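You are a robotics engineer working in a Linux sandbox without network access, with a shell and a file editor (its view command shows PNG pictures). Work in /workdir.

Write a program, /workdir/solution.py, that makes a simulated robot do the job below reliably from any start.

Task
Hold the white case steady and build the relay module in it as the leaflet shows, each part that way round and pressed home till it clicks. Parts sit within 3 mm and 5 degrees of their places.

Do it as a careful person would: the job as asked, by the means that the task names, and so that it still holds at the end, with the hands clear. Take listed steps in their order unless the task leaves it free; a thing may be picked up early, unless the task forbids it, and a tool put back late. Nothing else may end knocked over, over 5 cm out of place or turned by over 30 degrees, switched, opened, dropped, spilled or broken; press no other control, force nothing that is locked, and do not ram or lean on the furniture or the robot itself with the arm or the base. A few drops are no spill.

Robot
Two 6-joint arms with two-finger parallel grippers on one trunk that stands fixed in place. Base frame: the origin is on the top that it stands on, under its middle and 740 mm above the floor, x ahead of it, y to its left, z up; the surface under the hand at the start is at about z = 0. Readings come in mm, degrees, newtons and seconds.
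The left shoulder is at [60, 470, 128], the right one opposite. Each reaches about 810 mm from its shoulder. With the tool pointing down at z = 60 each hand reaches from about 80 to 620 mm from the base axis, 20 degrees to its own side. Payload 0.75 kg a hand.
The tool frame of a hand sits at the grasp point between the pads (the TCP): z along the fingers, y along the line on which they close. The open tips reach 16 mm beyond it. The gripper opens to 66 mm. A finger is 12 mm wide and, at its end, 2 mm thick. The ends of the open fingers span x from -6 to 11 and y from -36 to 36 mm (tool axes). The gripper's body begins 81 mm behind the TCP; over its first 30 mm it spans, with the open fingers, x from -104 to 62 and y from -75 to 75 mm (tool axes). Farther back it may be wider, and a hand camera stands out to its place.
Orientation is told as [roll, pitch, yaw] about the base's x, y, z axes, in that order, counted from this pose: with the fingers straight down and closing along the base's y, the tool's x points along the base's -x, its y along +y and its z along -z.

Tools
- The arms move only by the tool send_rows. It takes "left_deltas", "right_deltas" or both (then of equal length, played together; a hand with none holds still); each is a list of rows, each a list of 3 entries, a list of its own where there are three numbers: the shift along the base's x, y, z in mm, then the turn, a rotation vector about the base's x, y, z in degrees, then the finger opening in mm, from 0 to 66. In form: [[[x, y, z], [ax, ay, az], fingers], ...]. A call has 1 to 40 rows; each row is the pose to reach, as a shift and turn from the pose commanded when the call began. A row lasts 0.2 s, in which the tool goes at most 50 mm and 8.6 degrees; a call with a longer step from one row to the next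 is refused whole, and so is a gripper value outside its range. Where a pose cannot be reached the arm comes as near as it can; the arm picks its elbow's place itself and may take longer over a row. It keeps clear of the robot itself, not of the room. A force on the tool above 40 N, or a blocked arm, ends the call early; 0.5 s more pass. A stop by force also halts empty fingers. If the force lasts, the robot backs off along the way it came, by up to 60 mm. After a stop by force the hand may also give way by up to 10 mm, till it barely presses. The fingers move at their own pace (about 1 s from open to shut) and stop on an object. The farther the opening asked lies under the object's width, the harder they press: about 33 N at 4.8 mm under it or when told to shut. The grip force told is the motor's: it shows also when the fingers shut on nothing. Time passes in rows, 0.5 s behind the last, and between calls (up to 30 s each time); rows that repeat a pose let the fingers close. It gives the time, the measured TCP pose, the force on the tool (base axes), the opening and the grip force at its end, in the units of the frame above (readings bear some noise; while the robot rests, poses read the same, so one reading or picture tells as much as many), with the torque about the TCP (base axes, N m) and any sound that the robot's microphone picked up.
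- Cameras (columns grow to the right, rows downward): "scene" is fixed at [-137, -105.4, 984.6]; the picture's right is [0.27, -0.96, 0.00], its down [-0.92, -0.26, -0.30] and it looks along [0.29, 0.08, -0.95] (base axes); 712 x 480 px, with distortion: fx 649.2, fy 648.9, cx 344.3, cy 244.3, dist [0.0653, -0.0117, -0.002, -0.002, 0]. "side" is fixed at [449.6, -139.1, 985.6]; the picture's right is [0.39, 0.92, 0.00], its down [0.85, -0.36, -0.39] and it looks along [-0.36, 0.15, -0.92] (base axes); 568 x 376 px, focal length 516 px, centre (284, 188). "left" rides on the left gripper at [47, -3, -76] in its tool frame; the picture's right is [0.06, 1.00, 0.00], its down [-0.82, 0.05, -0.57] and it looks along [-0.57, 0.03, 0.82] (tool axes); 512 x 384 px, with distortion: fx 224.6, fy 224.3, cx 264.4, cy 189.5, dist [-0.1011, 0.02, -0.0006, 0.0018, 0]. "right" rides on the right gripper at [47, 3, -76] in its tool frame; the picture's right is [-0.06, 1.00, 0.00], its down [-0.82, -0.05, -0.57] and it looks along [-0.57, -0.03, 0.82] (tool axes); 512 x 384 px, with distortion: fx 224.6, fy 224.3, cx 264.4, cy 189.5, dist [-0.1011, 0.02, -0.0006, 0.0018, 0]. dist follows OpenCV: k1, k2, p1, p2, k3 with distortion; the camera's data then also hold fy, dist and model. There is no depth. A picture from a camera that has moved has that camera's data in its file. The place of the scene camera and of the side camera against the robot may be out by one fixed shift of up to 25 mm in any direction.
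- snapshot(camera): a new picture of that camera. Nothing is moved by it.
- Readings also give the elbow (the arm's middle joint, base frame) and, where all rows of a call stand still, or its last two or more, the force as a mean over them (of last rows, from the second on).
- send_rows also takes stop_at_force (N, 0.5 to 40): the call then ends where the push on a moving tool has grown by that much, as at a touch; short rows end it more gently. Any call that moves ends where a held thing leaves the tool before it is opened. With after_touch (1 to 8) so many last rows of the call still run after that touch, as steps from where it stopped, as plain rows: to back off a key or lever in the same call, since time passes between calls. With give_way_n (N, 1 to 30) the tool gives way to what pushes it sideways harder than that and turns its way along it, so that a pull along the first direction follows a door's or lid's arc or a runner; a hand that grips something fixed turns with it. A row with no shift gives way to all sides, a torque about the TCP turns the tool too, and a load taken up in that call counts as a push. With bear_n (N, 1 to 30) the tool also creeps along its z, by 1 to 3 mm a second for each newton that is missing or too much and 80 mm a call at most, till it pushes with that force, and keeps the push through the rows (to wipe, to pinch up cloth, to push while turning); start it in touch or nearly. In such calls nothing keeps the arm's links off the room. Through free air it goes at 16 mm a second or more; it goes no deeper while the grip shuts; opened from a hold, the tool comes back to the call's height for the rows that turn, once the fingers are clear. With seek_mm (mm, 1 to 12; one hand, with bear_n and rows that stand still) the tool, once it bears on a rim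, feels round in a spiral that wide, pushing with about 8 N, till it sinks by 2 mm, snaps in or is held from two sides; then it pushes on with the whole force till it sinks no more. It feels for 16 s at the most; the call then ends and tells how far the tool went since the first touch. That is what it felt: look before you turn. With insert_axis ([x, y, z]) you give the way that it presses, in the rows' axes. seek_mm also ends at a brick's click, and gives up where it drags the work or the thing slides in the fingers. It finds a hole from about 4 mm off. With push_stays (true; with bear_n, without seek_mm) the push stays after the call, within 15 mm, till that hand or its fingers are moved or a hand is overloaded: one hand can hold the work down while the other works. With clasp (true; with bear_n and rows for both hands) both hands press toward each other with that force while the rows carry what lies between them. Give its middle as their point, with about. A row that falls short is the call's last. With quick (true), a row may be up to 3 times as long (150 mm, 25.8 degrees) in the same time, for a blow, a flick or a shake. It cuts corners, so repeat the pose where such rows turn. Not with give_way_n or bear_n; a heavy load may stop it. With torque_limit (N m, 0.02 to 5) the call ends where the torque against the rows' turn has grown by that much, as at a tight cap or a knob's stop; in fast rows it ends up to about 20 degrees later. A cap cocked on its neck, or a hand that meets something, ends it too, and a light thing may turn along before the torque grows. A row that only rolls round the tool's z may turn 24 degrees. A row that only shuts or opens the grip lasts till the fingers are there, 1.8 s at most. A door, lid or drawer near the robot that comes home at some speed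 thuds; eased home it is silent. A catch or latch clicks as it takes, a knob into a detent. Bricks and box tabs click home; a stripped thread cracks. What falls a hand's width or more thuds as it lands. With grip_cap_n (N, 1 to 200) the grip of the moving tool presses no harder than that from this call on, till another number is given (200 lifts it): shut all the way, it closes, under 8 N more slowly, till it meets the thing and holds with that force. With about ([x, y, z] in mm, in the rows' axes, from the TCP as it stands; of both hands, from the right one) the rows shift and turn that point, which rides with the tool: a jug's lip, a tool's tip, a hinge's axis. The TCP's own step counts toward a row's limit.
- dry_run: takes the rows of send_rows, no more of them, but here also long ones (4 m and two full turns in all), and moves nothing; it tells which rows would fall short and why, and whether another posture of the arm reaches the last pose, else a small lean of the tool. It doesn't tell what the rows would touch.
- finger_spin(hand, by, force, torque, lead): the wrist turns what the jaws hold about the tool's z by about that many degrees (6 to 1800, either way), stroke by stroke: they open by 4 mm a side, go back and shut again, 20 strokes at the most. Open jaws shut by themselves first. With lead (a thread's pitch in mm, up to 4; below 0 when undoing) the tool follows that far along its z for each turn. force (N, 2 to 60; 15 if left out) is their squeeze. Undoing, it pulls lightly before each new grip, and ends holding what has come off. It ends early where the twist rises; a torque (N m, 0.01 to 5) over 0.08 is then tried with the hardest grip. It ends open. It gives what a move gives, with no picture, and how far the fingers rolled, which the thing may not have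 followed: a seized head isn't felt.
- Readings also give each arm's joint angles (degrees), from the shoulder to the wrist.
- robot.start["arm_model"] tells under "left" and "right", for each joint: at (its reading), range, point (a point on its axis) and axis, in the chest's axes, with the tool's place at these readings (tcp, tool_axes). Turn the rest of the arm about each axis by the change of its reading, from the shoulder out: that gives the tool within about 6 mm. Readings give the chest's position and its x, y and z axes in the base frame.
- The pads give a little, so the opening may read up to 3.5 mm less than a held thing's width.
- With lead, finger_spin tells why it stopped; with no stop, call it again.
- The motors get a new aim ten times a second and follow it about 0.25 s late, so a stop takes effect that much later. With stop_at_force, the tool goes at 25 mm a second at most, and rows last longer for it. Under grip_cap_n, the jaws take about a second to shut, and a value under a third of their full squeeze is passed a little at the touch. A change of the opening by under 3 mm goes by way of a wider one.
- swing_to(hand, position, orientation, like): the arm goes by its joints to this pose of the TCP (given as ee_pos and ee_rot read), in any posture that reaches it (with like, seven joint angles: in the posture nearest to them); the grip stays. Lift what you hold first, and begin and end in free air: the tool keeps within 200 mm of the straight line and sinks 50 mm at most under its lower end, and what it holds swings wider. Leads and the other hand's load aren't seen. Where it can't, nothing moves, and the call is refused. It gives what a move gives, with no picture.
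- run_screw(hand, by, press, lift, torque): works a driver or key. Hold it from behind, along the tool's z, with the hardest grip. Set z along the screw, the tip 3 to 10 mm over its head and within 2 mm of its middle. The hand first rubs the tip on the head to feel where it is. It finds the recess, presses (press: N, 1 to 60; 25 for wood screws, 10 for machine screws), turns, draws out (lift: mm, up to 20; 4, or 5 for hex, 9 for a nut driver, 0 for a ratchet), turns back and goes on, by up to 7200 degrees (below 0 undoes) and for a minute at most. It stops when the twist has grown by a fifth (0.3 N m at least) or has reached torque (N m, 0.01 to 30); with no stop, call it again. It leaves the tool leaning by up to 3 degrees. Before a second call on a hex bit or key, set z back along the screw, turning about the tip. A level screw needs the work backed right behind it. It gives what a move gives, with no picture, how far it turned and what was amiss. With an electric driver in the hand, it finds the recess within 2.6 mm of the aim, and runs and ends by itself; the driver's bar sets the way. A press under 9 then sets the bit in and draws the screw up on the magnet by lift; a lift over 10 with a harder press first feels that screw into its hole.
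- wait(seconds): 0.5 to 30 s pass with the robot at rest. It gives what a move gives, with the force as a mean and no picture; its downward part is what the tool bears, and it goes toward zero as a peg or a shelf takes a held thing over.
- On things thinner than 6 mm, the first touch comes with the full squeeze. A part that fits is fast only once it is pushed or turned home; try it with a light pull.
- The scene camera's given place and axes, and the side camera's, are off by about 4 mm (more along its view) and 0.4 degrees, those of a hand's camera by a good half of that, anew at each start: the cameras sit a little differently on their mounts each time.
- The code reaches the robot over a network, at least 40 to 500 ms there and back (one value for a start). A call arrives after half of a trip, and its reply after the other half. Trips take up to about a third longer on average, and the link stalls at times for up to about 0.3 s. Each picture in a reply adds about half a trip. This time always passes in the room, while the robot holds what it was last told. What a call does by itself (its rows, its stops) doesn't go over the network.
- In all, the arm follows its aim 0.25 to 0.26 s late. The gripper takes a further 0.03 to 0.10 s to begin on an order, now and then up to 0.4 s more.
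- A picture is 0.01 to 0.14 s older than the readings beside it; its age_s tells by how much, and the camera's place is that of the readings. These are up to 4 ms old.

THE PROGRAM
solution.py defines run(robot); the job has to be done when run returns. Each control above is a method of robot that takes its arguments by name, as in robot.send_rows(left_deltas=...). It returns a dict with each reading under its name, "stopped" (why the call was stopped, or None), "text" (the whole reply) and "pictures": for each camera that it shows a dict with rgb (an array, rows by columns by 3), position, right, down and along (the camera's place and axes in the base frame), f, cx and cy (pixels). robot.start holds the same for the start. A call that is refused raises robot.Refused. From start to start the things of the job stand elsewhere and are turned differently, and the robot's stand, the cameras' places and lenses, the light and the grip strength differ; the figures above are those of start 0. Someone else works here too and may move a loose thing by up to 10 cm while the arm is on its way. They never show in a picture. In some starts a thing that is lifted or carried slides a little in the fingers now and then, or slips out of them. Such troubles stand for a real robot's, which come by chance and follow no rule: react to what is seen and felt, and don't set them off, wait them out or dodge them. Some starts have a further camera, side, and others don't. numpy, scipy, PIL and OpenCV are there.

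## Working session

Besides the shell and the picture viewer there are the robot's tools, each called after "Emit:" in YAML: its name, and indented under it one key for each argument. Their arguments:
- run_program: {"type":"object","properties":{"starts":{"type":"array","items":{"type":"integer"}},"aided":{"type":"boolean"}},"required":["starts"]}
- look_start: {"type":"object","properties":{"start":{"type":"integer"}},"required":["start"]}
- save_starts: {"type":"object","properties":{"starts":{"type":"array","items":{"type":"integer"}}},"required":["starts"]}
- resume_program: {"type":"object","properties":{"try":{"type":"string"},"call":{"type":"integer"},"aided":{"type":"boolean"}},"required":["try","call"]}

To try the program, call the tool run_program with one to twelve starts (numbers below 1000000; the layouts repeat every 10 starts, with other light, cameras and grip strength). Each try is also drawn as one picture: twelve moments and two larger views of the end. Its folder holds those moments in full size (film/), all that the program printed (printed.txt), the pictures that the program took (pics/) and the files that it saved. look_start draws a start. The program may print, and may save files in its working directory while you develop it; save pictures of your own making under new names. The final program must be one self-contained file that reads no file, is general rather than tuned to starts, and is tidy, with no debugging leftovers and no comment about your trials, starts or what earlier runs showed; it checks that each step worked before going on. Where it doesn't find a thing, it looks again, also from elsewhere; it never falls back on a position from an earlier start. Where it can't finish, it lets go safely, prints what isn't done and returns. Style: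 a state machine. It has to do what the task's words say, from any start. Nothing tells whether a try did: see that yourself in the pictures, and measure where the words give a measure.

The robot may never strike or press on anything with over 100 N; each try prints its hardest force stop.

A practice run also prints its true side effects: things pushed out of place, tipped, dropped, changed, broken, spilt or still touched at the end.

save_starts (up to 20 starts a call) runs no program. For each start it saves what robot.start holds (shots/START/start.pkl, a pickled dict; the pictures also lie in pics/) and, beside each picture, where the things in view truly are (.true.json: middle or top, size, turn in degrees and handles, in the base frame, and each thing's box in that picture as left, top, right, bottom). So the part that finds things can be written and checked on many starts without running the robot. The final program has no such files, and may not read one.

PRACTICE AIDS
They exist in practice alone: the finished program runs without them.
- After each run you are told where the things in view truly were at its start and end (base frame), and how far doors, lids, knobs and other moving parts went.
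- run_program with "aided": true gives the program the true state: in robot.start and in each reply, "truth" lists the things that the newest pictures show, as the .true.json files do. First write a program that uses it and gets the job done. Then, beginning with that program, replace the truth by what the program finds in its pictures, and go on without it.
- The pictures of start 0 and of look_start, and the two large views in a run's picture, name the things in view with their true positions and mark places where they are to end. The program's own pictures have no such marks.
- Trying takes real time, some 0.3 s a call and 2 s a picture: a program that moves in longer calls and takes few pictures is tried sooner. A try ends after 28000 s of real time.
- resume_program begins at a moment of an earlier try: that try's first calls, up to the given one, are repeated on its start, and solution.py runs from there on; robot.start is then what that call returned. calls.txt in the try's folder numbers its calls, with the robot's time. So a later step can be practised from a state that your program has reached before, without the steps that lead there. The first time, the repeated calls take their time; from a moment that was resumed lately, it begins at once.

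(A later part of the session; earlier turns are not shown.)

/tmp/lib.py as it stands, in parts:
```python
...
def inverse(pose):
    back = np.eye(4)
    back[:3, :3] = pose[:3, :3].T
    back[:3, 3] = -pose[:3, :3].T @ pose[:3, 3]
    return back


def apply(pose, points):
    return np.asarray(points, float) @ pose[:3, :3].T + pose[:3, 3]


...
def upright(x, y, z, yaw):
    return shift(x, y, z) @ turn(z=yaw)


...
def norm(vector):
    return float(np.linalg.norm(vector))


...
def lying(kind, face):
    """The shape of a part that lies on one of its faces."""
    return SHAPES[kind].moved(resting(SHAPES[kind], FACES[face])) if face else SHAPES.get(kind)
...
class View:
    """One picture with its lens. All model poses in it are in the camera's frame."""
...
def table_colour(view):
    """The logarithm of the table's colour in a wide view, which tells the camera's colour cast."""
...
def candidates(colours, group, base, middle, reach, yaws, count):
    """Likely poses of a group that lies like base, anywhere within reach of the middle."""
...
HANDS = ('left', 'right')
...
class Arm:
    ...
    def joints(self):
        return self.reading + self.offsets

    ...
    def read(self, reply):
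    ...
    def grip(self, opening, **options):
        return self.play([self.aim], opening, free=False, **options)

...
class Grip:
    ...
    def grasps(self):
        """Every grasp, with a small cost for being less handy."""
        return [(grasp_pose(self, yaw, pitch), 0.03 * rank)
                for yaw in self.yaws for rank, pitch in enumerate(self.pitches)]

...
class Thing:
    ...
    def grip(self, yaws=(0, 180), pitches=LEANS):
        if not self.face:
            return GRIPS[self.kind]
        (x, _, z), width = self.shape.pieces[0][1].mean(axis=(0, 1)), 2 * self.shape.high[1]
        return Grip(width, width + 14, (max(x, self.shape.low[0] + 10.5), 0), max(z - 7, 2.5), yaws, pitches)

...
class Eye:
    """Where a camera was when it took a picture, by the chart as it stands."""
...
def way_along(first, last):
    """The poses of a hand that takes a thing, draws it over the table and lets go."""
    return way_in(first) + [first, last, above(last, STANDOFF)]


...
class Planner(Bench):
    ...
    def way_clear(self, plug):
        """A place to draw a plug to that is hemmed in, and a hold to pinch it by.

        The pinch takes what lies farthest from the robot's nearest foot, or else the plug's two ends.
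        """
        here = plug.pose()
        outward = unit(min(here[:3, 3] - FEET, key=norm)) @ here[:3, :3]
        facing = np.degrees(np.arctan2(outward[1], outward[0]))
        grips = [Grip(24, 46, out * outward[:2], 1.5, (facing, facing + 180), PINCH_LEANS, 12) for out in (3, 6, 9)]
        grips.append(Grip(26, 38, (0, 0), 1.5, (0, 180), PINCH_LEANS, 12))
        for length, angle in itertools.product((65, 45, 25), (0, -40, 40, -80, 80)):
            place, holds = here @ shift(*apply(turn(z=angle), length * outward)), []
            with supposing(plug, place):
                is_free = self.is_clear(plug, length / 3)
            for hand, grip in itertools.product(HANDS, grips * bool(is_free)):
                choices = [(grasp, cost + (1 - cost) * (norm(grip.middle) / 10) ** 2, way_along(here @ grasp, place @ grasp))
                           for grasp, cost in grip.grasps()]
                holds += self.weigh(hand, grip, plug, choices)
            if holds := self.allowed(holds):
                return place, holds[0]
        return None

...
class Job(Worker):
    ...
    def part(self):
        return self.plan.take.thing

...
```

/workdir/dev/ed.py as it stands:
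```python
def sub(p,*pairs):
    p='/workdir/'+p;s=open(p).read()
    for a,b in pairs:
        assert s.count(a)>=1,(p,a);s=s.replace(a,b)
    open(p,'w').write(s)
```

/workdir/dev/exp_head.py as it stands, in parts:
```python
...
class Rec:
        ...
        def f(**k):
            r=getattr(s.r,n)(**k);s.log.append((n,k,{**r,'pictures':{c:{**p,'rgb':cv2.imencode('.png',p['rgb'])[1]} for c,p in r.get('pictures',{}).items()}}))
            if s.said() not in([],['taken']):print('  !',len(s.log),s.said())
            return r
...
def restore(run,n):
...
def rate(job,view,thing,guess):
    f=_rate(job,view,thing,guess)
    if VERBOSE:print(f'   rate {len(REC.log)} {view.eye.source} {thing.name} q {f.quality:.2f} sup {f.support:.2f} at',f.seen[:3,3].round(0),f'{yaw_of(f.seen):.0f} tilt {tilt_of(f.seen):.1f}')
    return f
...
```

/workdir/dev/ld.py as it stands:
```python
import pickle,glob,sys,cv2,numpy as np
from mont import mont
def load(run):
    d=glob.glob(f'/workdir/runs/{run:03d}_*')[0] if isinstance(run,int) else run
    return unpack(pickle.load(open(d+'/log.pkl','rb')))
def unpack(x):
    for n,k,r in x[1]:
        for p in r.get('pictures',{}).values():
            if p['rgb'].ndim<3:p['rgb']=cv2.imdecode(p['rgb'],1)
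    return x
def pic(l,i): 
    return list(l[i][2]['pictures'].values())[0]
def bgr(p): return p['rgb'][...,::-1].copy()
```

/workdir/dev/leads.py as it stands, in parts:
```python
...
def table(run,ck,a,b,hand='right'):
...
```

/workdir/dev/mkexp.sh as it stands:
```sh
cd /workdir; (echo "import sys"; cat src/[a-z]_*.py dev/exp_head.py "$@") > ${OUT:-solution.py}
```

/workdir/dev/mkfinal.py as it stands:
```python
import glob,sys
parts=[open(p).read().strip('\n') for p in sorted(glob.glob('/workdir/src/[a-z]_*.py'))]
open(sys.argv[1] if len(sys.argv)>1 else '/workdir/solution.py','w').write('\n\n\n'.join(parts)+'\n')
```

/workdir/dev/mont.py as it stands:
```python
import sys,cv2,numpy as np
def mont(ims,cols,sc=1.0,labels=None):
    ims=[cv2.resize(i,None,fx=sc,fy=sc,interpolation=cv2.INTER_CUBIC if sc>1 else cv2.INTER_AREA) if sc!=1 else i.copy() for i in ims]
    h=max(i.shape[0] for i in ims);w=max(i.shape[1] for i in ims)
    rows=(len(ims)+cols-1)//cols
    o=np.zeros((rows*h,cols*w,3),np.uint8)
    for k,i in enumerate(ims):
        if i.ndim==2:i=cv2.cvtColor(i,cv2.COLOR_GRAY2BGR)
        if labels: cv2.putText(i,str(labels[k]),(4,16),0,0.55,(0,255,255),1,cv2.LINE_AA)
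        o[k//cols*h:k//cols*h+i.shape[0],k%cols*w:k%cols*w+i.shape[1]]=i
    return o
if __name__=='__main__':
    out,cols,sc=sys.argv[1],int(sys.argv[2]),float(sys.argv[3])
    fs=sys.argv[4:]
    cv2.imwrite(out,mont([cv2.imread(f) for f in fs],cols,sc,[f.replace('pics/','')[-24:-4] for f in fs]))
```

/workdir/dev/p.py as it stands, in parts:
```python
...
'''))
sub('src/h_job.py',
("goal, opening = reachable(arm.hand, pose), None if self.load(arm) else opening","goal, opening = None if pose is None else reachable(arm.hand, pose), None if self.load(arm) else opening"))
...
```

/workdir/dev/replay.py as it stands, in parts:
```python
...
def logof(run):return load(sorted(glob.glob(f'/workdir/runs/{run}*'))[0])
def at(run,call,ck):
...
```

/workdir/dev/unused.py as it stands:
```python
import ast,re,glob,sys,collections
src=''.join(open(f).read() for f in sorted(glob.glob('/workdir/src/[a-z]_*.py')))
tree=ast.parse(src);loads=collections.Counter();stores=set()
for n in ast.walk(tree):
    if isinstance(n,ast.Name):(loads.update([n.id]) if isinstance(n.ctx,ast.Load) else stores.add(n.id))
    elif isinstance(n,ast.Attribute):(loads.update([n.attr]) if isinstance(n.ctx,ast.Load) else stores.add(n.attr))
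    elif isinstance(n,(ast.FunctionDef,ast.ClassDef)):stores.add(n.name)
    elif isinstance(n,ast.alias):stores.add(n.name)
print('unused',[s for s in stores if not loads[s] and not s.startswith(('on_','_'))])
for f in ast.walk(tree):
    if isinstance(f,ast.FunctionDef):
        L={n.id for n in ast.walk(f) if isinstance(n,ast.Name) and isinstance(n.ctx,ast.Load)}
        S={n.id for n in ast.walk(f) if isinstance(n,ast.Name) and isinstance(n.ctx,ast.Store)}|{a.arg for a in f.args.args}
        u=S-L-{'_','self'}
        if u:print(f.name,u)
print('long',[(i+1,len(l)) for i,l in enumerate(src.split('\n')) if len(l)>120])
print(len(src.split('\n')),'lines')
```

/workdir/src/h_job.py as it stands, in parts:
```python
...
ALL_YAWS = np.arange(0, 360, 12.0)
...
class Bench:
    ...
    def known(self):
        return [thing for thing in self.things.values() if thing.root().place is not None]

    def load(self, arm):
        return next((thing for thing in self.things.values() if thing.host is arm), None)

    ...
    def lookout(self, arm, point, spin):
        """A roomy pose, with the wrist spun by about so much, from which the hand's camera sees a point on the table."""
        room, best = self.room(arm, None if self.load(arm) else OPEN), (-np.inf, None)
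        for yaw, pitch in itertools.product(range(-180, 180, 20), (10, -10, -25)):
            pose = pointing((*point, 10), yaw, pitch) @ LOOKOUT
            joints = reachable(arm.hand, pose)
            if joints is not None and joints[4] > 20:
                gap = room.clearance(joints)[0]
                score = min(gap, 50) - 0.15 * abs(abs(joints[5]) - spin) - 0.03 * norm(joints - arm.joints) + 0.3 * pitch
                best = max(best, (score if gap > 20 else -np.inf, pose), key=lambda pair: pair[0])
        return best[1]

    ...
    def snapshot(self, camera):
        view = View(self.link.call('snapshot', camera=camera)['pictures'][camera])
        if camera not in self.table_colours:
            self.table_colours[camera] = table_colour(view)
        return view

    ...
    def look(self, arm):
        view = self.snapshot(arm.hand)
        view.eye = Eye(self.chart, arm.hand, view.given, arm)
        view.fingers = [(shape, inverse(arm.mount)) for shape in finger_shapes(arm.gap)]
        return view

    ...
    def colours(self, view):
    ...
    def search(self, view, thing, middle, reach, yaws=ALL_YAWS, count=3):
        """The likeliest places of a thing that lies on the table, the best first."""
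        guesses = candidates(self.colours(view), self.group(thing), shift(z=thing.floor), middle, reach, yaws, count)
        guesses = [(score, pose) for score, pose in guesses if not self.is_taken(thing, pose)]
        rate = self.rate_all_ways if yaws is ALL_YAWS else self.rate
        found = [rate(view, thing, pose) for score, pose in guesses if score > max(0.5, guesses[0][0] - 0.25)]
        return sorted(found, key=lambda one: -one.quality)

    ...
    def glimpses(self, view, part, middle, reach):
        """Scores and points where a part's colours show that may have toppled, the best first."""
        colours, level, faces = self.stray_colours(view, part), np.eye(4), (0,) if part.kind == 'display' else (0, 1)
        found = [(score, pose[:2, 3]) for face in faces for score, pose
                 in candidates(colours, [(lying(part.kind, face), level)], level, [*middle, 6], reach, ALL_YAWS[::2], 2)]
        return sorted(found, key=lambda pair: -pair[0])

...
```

```bash
cd /workdir/dev && python - <<'E'
from ed import sub
sub('src/h_job.py',
('''"""A roomy pose, with the wrist spun by about so much, from which the hand's camera sees a point on the table."""''','''"""A roomy pose, with the wrist spun by about so much, from which the camera sees a point on the table."""'''),
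('''                score = min(gap, 50) - 0.15 * abs(abs(joints[5]) - spin) - 0.03 * norm(joints - arm.joints) + 0.3 * pitch
                best = max(best, (score if gap > 20 else -np.inf, pose), key=lambda pair: pair[0])
''','''                cost = 0.15 * abs(abs(joints[5]) - spin) + 0.03 * norm(joints - arm.joints) - 0.3 * pitch
                best = max(best, (min(gap, 50) - cost if gap > 20 else -np.inf, pose), key=lambda pair: pair[0])
'''),
('''        found = [(score, pose[:2, 3]) for face in faces for score, pose
                 in candidates(colours, [(lying(part.kind, face), level)], level, [*middle, 6], reach, ALL_YAWS[::2], 2)]
''','''        groups = [[(lying(part.kind, face), level)] for face in faces]
        found = [(score, pose[:2, 3]) for group in groups
                 for score, pose in candidates(colours, group, level, [*middle, 6], reach, ALL_YAWS[::2], 2)]
'''))
sub('src/i_plan.py',
('''                choices = [(grasp, cost + (1 - cost) * (norm(grip.middle) / 10) ** 2, way_along(here @ grasp, place @ grasp))
                           for grasp, cost in grip.grasps()]
''','''                off_middle = (norm(grip.middle) / 10) ** 2
                choices = [(grasp, cost + (1 - cost) * off_middle, way_along(here @ grasp, place @ grasp))
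                           for grasp, cost in grip.grasps()]
'''))
E
OUT=/tmp/lib.py sh mkexp.sh; python unused.py; (echo "import sys"; cat ../old/src_13/[a-z]_*.py exp_head.py) > /tmp/lib_old.py
cat > wb.py <<'E'
import sys,pickle,glob,json,time
exec(open(sys.argv[1]).read())
from ld import load
VERBOSE=0
class Fake:
    def __init__(s,start):s.start=start;s.Refused=Exception;s.log=[];s.notes=[];s.base=0;s.t0=time.time()
for run in sys.argv[2:]:
    d=glob.glob(f'/workdir/runs/*start{run}')[-1];s,l=pickle.load(open(d+'/log.pkl','rb'));l=l[:40]
    for n,k,r in l:
        for p in r.get('pictures',{}).values():p['rgb']=cv2.imdecode(p['rgb'],1)
    cks=sorted(int(f.split('ck_')[1][:-4]) for f in glob.glob(d+'/ck_*.pkl'))
    REC=r=Fake(s);job=restore(d.split('/')[-1],cks[1] if run!='102' else 6);out=[]
    things=[t for t in job.known() if t.host is None and t.kind not in('rails','leaflet')]
    if run=='102':job.case.place=upright(185,28,0,-56);things=[job.case]
    for i,(n,k,rep) in enumerate(l[:cks[1]]):
        if 'left_ee_pos' in rep:
            for a in job.arms.values():a.read(rep)
        if n!='snapshot':continue
        r.snapshot=lambda camera:rep;cam=k['camera']
        if cam in HANDS:v=job.look(job.arms[cam])
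        else:v=job.snapshot(cam);v.eye=Eye(job.chart,cam,v.given)
        if i<6:continue
        Q=[]
        for t in things:
            c=apply(inverse(v.pose),t.pose()[:3,3])
            if cam in HANDS and norm(c[:2])>.5*c[2] or (t.kind=='plug' and cam not in HANDS):continue
            pose=inverse(v.pose)@t.pose();f=job.rate(v,t,t.pose())
            if f.support>.4:Q.append(f'{t.kind[0]}{f.quality/min(f.support,1.2)*100:.0f}')
        out.append(cam[:2]+':'+','.join(Q))
    print(run,' '.join(out),flush=True)
E
(timeout 500 python wb.py /tmp/lib_old.py 98 100 101 102 103 104 107 109 > /tmp/o1 2>&1 &) ; timeout 500 python wb.py /tmp/lib.py 98 100 101 102 103 104 107 109 > /tmp/o2 2>&1; sleep 3; paste -d'\n' /tmp/o1 /tmp/o2
```

```text
unused ['numpy']
long []
2699 lines
98 sc:t88,c93,b71,h90 si:t82,c88,b49,h76 ri:t81 le:c88 le:b68 le:b65,h83 ri:p88,p89,p85,p81
98 sc:t88,c93,b71,h90 si:t82,c88,b49,h76 ri:t81 le:c88 le:b68 le:b65,h83 ri:p88,p89,p85,p81
100 sc:t80,c89,b85,h88 ri:t85 le:c89 le:b75 le:h91 ri:p89 ri:c87,p91 le:b72 le:b74 ri:p87,p90,p91
100 sc:t80,c89,b85,h88 ri:t85 le:c89 le:b75 le:h91 ri:p89 ri:c87,p91 le:b73 le:b74 ri:p87,p90,p91
101 sc:t87,c90,b85,h88 si:t85,c89,b58,h90 ri:t87 le:c86,p88 le:b81 le:h87 ri:t83,p90,p88,p89,p90 ri:t89,p89,p88,p91
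101 sc:t87,c90,b85,h88 si:t85,c89,b58,h90 ri:t87 le:c86,p88 le:b81 le:h87 ri:t83,p90,p88,p89,p90 ri:t89,p89,p88,p91
102 sc:c90 si:c92 ri: le:c25 ri:c88 le:c38 ri: le:c37 le: ri: le: ri: le: le: ri: le: ri: le:
102 sc:c90 si:c92 ri: le:c59 ri:c88 le:c82 ri: le:c63 le: ri: le: ri: le: le: ri: le: ri: le:
103 sc:t89,c94,b85,h90 ri:t84 le:t88,c92,p70 le:b81,h76 le:h88 ri:p89,p89,p88 ri:p86,p89 ri:c91,p89 ri:t86,p85 ri:p81 ri:p89,p90
103 sc:t89,c94,b85,h90 ri:t84 le:t89,c92,p70 le:b81,h76 le:h88 ri:p89,p89,p88 ri:p86,p89 ri:c91,p89 ri:t86,p85 ri:p81 ri:p89,p90
104 sc:t91,c92,b82,h86 ri:t88 le:c89 le:b78 le:b66,h90 ri:p89,p89,p90,p86 ri:t85,p86,p89 ri:c91,p88,p88 ri:t85,p90,p86,p89
104 sc:t91,c92,b82,h86 ri:t88 le:c89 le:b78 le:b66,h91 ri:p89,p89,p90,p86 ri:t85,p86,p89 ri:c91,p89,p88 ri:t86,p90,p86,p89
107 sc:t90,c93,b84,h89 si:t87,c88,b60,h55 ri:t87 le:c89 le:b77 le:b66,h88 ri:t83,p91,p88,p87,p86 ri:p81,p91 ri:c90,p89,p91 ri:p87
107 sc:t90,c93,b84,h89 si:t87,c88,b60,h55 ri:t87 le:c89 le:b77 le:b66,h88 ri:t83,p91,p88,p87,p86 ri:p81,p91 ri:c90,p89,p91 ri:p87
109 sc:t87,c90,b77,h79 ri:t89 le:c91,p89,p89,p87 le:c91 le:c89,p89,p88,p42 ri:c86,h66,p90 le:c91 ri:t90,p79 le:c72,b55,h80,p64 le:p88,p82,p87,p89 ri:p88 le:c84 le:h90 ri:c93,p89,p88,p89 ri:p88
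109 sc:t87,c90,b77,h79 ri:t89 le:c91,p89,p89,p87 le:c91 le:c89,p89,p88,p42 ri:c86,h66,p90 le:c91 ri:t90,p79 le:c72,b55,h80,p64 le:p89,p82,p87,p89 ri:p89 le:c84 le:h90 ri:c93,p89,p88,p89 ri:p88
```

```bash
cd /workdir/dev && cat > q.py <<'E'
from replay import *
s,l=logof('058_start102')
def cm(C):
    pal=np.array([[200,180,140],[255,255,255],[40,40,40],[0,200,0],[255,0,0],[0,0,255],[0,128,255],[0,255,255]],float)
    o=np.maximum(C.maps,0)@pal;o[C.maps[...,0]<0]=(128,0,128);return np.clip(o,0,255).astype(np.uint8)
first=[i for i,(n,k,r) in enumerate(l) if n=='snapshot' and k['camera']=='left'][0]
T=table_colour(View(l[first][2]['pictures']['left']));print(T,np.exp(T)-8)
ims=[]
for c in(12,16):
    job,v=at('058_start102',c,('058_start102',6));print(job.table_colours);job.table_colours['left']=T
    C=job.colours(v);ims.append(np.hstack([v.rgb[...,::-1].astype(np.uint8),cm(C)]))
    print([(round(f.quality,2),round(f.support,2),round(f.lead,2),f.seen[:2,3]) for f in job.search(v,job.case,np.array([188,32.]),130,count=6)])
cv2.imwrite('/workdir/v/a.png',np.vstack(ims))
E
timeout 100 python q.py | grep -v rate
```

```text
[5.1 5.2 5.1] [151.2 164.9 161.9]
{'left': array([5.1, 5.2, 5.2], dtype=float32)}
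[(np.float64(0.68), 0.78, np.float64(0.21), array([182.6,   7.6]))]
{'left': array([5. , 5.1, 5.1], dtype=float32)}
[(np.float64(0.59), 0.66, np.float64(0.21), array([179.8,   7.7])), (np.float64(0.58), 0.64, np.float64(0.22), array([179.8,   8.6])), (np.float64(0.15), 0.23, 0.0, array([169.8,  -2.4])), (np.float64(0.12), 0.16, 0.0, array([178. ,  13.3])), (np.float64(0.11), 0.16, 0.0, array([183.6, -34.9]))]
```

View /workdir/v/a.png

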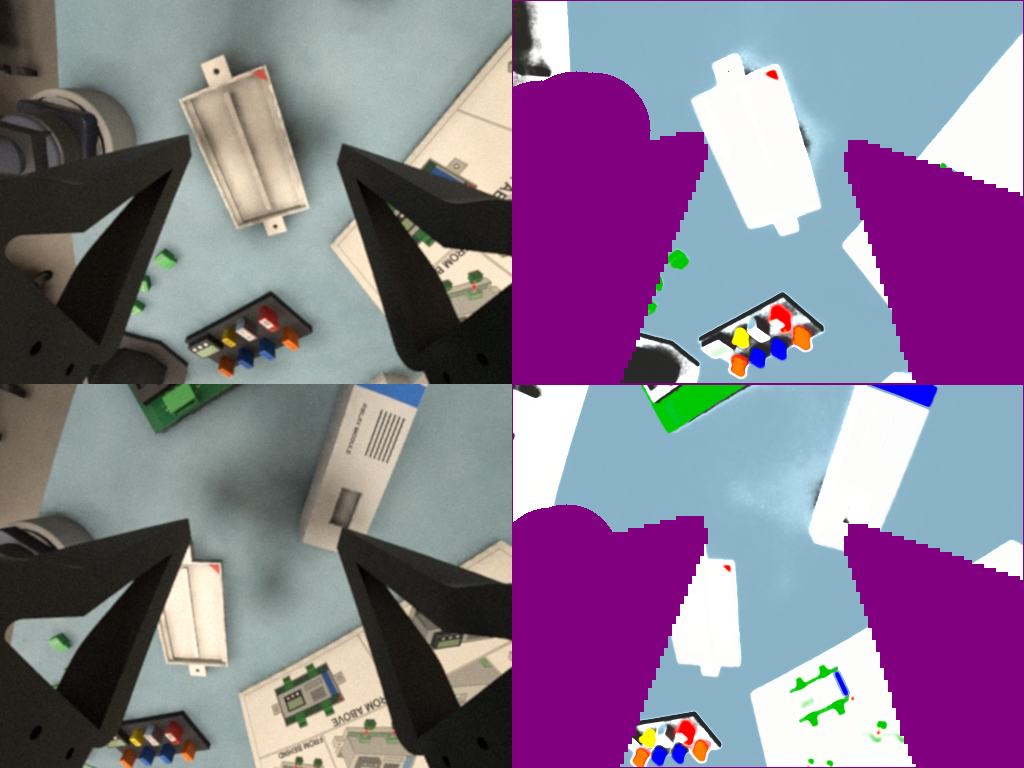

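```bash
cd /workdir && cp -r src old/src_14 && python dev/mkfinal.py && python -m py_compile solution.py && sed -n 1,60p solution.py && sed -n 70,254p src/f_arm.py
```

```text
"""Builds the relay module in the white case with two arms.

Every thing has a solid model. It is found by its colours and measured by fitting its edges to a hand camera's
picture, so that parts are lined up with the case as that camera sees both, whatever the joints read. For each step
of the leaflet, a planner picks a grasp for the part and a hold for the other hand on one of the case's ears. A part
counts as home when it has clicked and is seen in its place. The state machine is the class Job, at the end.
"""

import copy
import functools
import itertools
from contextlib import contextmanager, suppress
from dataclasses import dataclass
from enum import Enum

import cv2
import numpy as np
from scipy.spatial import ConvexHull, cKDTree
from scipy.spatial.distance import cdist
from scipy.spatial.transform import Rotation

# ----------------------------------------------------------------------------
# Poses: 4 x 4 matrices in mm; angles in degrees.
# ----------------------------------------------------------------------------


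def shift(x=0.0, y=0.0, z=0.0):
    pose = np.eye(4)
    pose[:3, 3] = x, y, z
    return pose


def turn(x=0.0, y=0.0, z=0.0):
    pose = np.eye(4)
    pose[:3, :3] = cv2.Rodrigues(np.radians([float(x), float(y), float(z)]))[0]
    return pose


def inverse(pose):
    back = np.eye(4)
    back[:3, :3] = pose[:3, :3].T
    back[:3, 3] = -pose[:3, :3].T @ pose[:3, 3]
    return back


def apply(pose, points):
    return np.asarray(points, float) @ pose[:3, :3].T + pose[:3, 3]


def from_twist(twist):
    """The pose of a shift and a rotation vector, given as six numbers."""
    return shift(*twist[:3]) @ turn(*twist[3:])


def to_twist(pose):
    return np.r_[pose[:3, 3], Rotation.from_matrix(pose[:3, :3]).as_rotvec(degrees=True)]


def step_between(start, end):
    """Shift and turn from one pose to another, in the axes they are given in."""
        if opening is not None:
            self.opening = float(np.clip(opening, 0, OPEN))
        before = self.reading
        reply = self.link.send({self: poses}, **options)
        if 'out of reach' in reply['text']:
            self.aim = tcp_at(self.hand, self.reading + self.droop)
        elif free and not reply['stopped']:
            lead, band, moved = self.lead(), self.band(), self.reading - before
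            sliding = np.sign(moved if heading is None else heading) * (np.abs(moved) > 0.25)
            self.droop = np.where(sliding, lead - sliding * band, np.clip(self.droop, lead - band, lead + band))
        return reply

    def grip(self, opening, **options):
        return self.play([self.aim], opening, free=False, **options)

    def aim_at(self, aim, speed=8.0, rest=0, **options):
        """Takes the aim to a pose in short, even rows."""
        step = step_between(self.aim, aim)
        count = min(int(np.ceil(max(norm(step[:3]) / speed, norm(step[3:]) / 3, 1))), 36)
        rows = [stepped(self.aim, step * k / count) for k in range(1, count + 1)]
        return self.play(rows + [aim] * rest, **options)

    def aim_for(self, goal, slack=0.0):
        """The aim that just draws the arm to the goal.

        Wrist joints that are within slack degrees stay, and the stiffer joints make up for them.
        """
        wanted = self.solve(goal)
        if wanted is None:
            raise Blocked(f'the {self.hand} arm cannot reach its goal')
        error = wrapped(wanted - self.joints)
        stays = (np.abs(error) < slack) & (np.arange(6) >= 3)
        if stays.any():
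            rates = jacobian(self.hand, self.joints)[:3]
            error[:3] += np.linalg.solve(rates[:, :3], rates[:, stays] @ error[stays])
        pull = np.clip(error / [0.02, 0.1, 0.04, 0.1, 0.1, 0.1], -1, 1)
        lead = np.where(stays, self.lead(), error + self.droop + pull * self.band())
        return tcp_at(self.hand, self.reading + lead)

    def relax(self):
        """Takes any push off the hand."""
        aim = self.aim_for(self.pose)
        if norm(step_between(self.aim, aim)) > 1:
            self.aim_at(aim, free=False)

    def aim_to_push(self, goal, force):
        """The aim that draws the arm to the goal and there makes its pads push with a force."""
        joints = self.line(goal)[-1]
        onward = np.linalg.solve(jacobian(self.hand, joints), np.r_[unit(force), 0, 0, 0])
        leads = self.droop + self.band() * np.clip(onward / 0.03, -1, 1) + bend(self.hand, joints, force)
        return tcp_at(self.hand, joints - self.offsets + leads)

    def aim_to_stand(self, joints, force=NO_FORCE, point=None):
        """The aim that keeps the arm in a posture while it pushes with a force."""
        return tcp_at(self.hand, joints - self.offsets + self.droop + bend(self.hand, joints, force, point))

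    def may_reach(self, pose, opening):
        """Asks the robot, which keeps its hands off its own body by a margin, whether a pose is allowed."""
        joints = joints_for(self.hand, pose)
        step = step_between(self.aim, pose if joints is None else tcp_at(self.hand, joints - self.offsets))
        reply = self.link.call('dry_run', **{self.hand + '_deltas': [[step[:3].tolist(), step[3:].tolist(), opening]]})
        return 'no clear posture' not in reply['text']

    def settle(self, goal, tolerance=0.5, axis=(0, 0, 1), tries=5):
        """Brings the arm to a goal nearby, unless it comes down on something; along the axis it may be farther off."""
        for _ in range(tries):
            error = step_between(self.pose, goal)
            along = error[:3] @ axis
            off = max(norm(error[:3] - along * np.array(axis)), abs(along) / 2.5, norm(error[3:]) / 2.5)
            if off < tolerance or self.force[2] > BORNE:
                break
            self.check(self.aim_at(self.aim_for(goal, slack=0.5), rest=1))

    def check(self, reply):
        if reply['stopped'] or 'out of reach' in reply['text']:
            raise Blocked(f'the {self.hand} arm was held up: {reply["stopped"] or "out of reach"}')
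        return reply

    def line(self, goal):
        """Postures along a straight way of the TCP."""
        step = step_between(self.pose, goal)
        count = int(max(norm(step[:3]) / 3, norm(step[3:]), 1)) + 1
        path = [self.joints]
        for share in np.arange(1, count + 1) / count:
            path.append(joints_for(self.hand, stepped(self.pose, step * share), path[-1]))
            if path[-1] is None:
                raise Blocked(f'the {self.hand} arm cannot reach its goal')

    def swing(self, joints):
        """Goes to a posture nearby by the joints; this also makes the aim known exactly."""
        aimed = joints - self.offsets + USUAL_DROOP
        pose = tcp_at(self.hand, aimed)
        angles = Rotation.from_matrix((pose @ FINGERS_DOWN)[:3, :3]).as_euler('xyz', degrees=True)
        reply = self.link.call('swing_to', hand=self.hand, position=pose[:3, 3].tolist(), orientation=angles.tolist(),
                               like=np.insert(aimed, 2, 0).tolist())
        self.adrift = 'is now the measured' in reply['text']
        self.aim, self.droop = self.read_pose if self.adrift else pose, USUAL_DROOP
        self.check(reply)

    def travel(self, path, opening=None):
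        """Runs along a path; where the wrist lies straight, poses do not tell its posture, so there it swings."""
        straight = np.abs(path[:, 4]) < 10
        straight[0] |= self.adrift
        while straight.any() and not straight[straight.argmax():].all():
            first = straight.argmax()
            last = first + straight[first:].argmin()
            if first > 1:
                self.follow(path[:first], opening)
            self.swing(path[last])
            path, straight = np.r_[[self.joints], path[last:]], np.r_[False, straight[last:]]
        self.follow(path, opening)

    def follow(self, path, opening=None, speed=30.0, **options):
        """Runs along closely spaced postures, easing in and out."""
        heading = np.gradient(path, axis=0)
        pulls = np.clip(heading / (0.05 * np.abs(heading).max() + 1e-9), -1, 1)
        aims = tcp_at(self.hand, path - self.offsets + self.droop + self.band() * pulls)
        ending = np.trunc(pulls[-8:].mean(axis=0) * 1.1)
        steps = [step_between(a, b) for a, b in zip([self.aim, *aims], aims)]
        cost = np.cumsum([max(norm(s[:3]) / speed, norm(s[3:]) / 6.0, 1e-6) for s in steps])
        rows, done = [], 0.0
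        while done < cost[-1] - 1e-6:
            done = min(done + min(1.0, 0.4 + 0.6 * done, 0.2 + 0.5 * (cost[-1] - done)), cost[-1])
            k = min(np.searchsorted(cost, done), len(aims) - 1)
            before = cost[k - 1] if k else 0.0
            rows.append(stepped(aims[k - 1] if k else self.aim, steps[k] * (done - before) / (cost[k] - before)))
        while len(rows) > 40:
            self.check(self.play(rows[:40], opening, free=False))
            rows = rows[40:]
        return self.check(self.play(rows, opening, heading=ending, **options))

    def slide(self, goal, opening=None, speed=14.0, **options):
        return self.follow(self.line(goal), opening, speed, **options)

    def rise(self, height):
        """Goes straight up, as far as the arm reaches."""
        for share in (1, 0.7, 0.4) if height > 5 else ():
            goal = shift(z=share * height) @ self.pose
            if reachable(self.hand, goal, self.joints) is not None:
                return self.slide(goal)


class Link:
    """The robot's controls, keeping both arms' readings up to date."""

    def __init__(self, robot):
        self.robot, self.reply = robot, robot.start
        self.arms = {hand: Arm(hand, self) for hand in HANDS}
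        self.fixed_cameras = [camera for camera in ('scene', 'side') if camera in robot.start['pictures']]
        self.clicks = self.pops = 0

    def send(self, aims, **options):
        """Sends the aims of one arm or both through poses, one a row."""
        for arm, poses in aims.items():
            steps = [step_between(arm.aim, pose) for pose in poses]
            options[arm.hand + '_deltas'] = [[s[:3].tolist(), s[3:].tolist(), arm.opening] for s in steps]
        reply = self.call('send_rows', **options)
        for arm, poses in aims.items():
            arm.aim = poses[-1]
            if 'is now the measured' in reply['text']:
                arm.aim, arm.droop, arm.adrift = arm.read_pose, USUAL_DROOP, True
            arm.adrift |= 'out of reach' in reply['text']
        return reply

    def ramp(self, aims, speed=5.0, rest=1):
        """Takes the aims of both arms to poses nearby, in step."""
        steps = {arm: step_between(arm.aim, aim) for arm, aim in aims.items()}
        count = int(np.clip(max(max(norm(s[:3]) / speed, norm(s[3:]) / 3) for s in steps.values()) + 1, 1, 36))
        shares = np.minimum(np.arange(1, count + rest + 1) / count, 1)
        return self.send({arm: [stepped(arm.aim, step * share) for share in shares] for arm, step in steps.items()})

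    def call(self, control, **arguments):
        try:
            reply = getattr(self.robot, control)(**arguments)
        except self.robot.Refused as refusal:
            raise Trouble(f'{control} was refused: {refusal}')
        if 'left_ee_pos' in reply:
            self.reply = reply
            for arm in self.arms.values():
                arm.read(reply)
        heard = str(reply.get('heard'))
        self.clicks += heard.count('snap') + heard.count('click')
        self.pops += heard.count('pop')
        return reply
```

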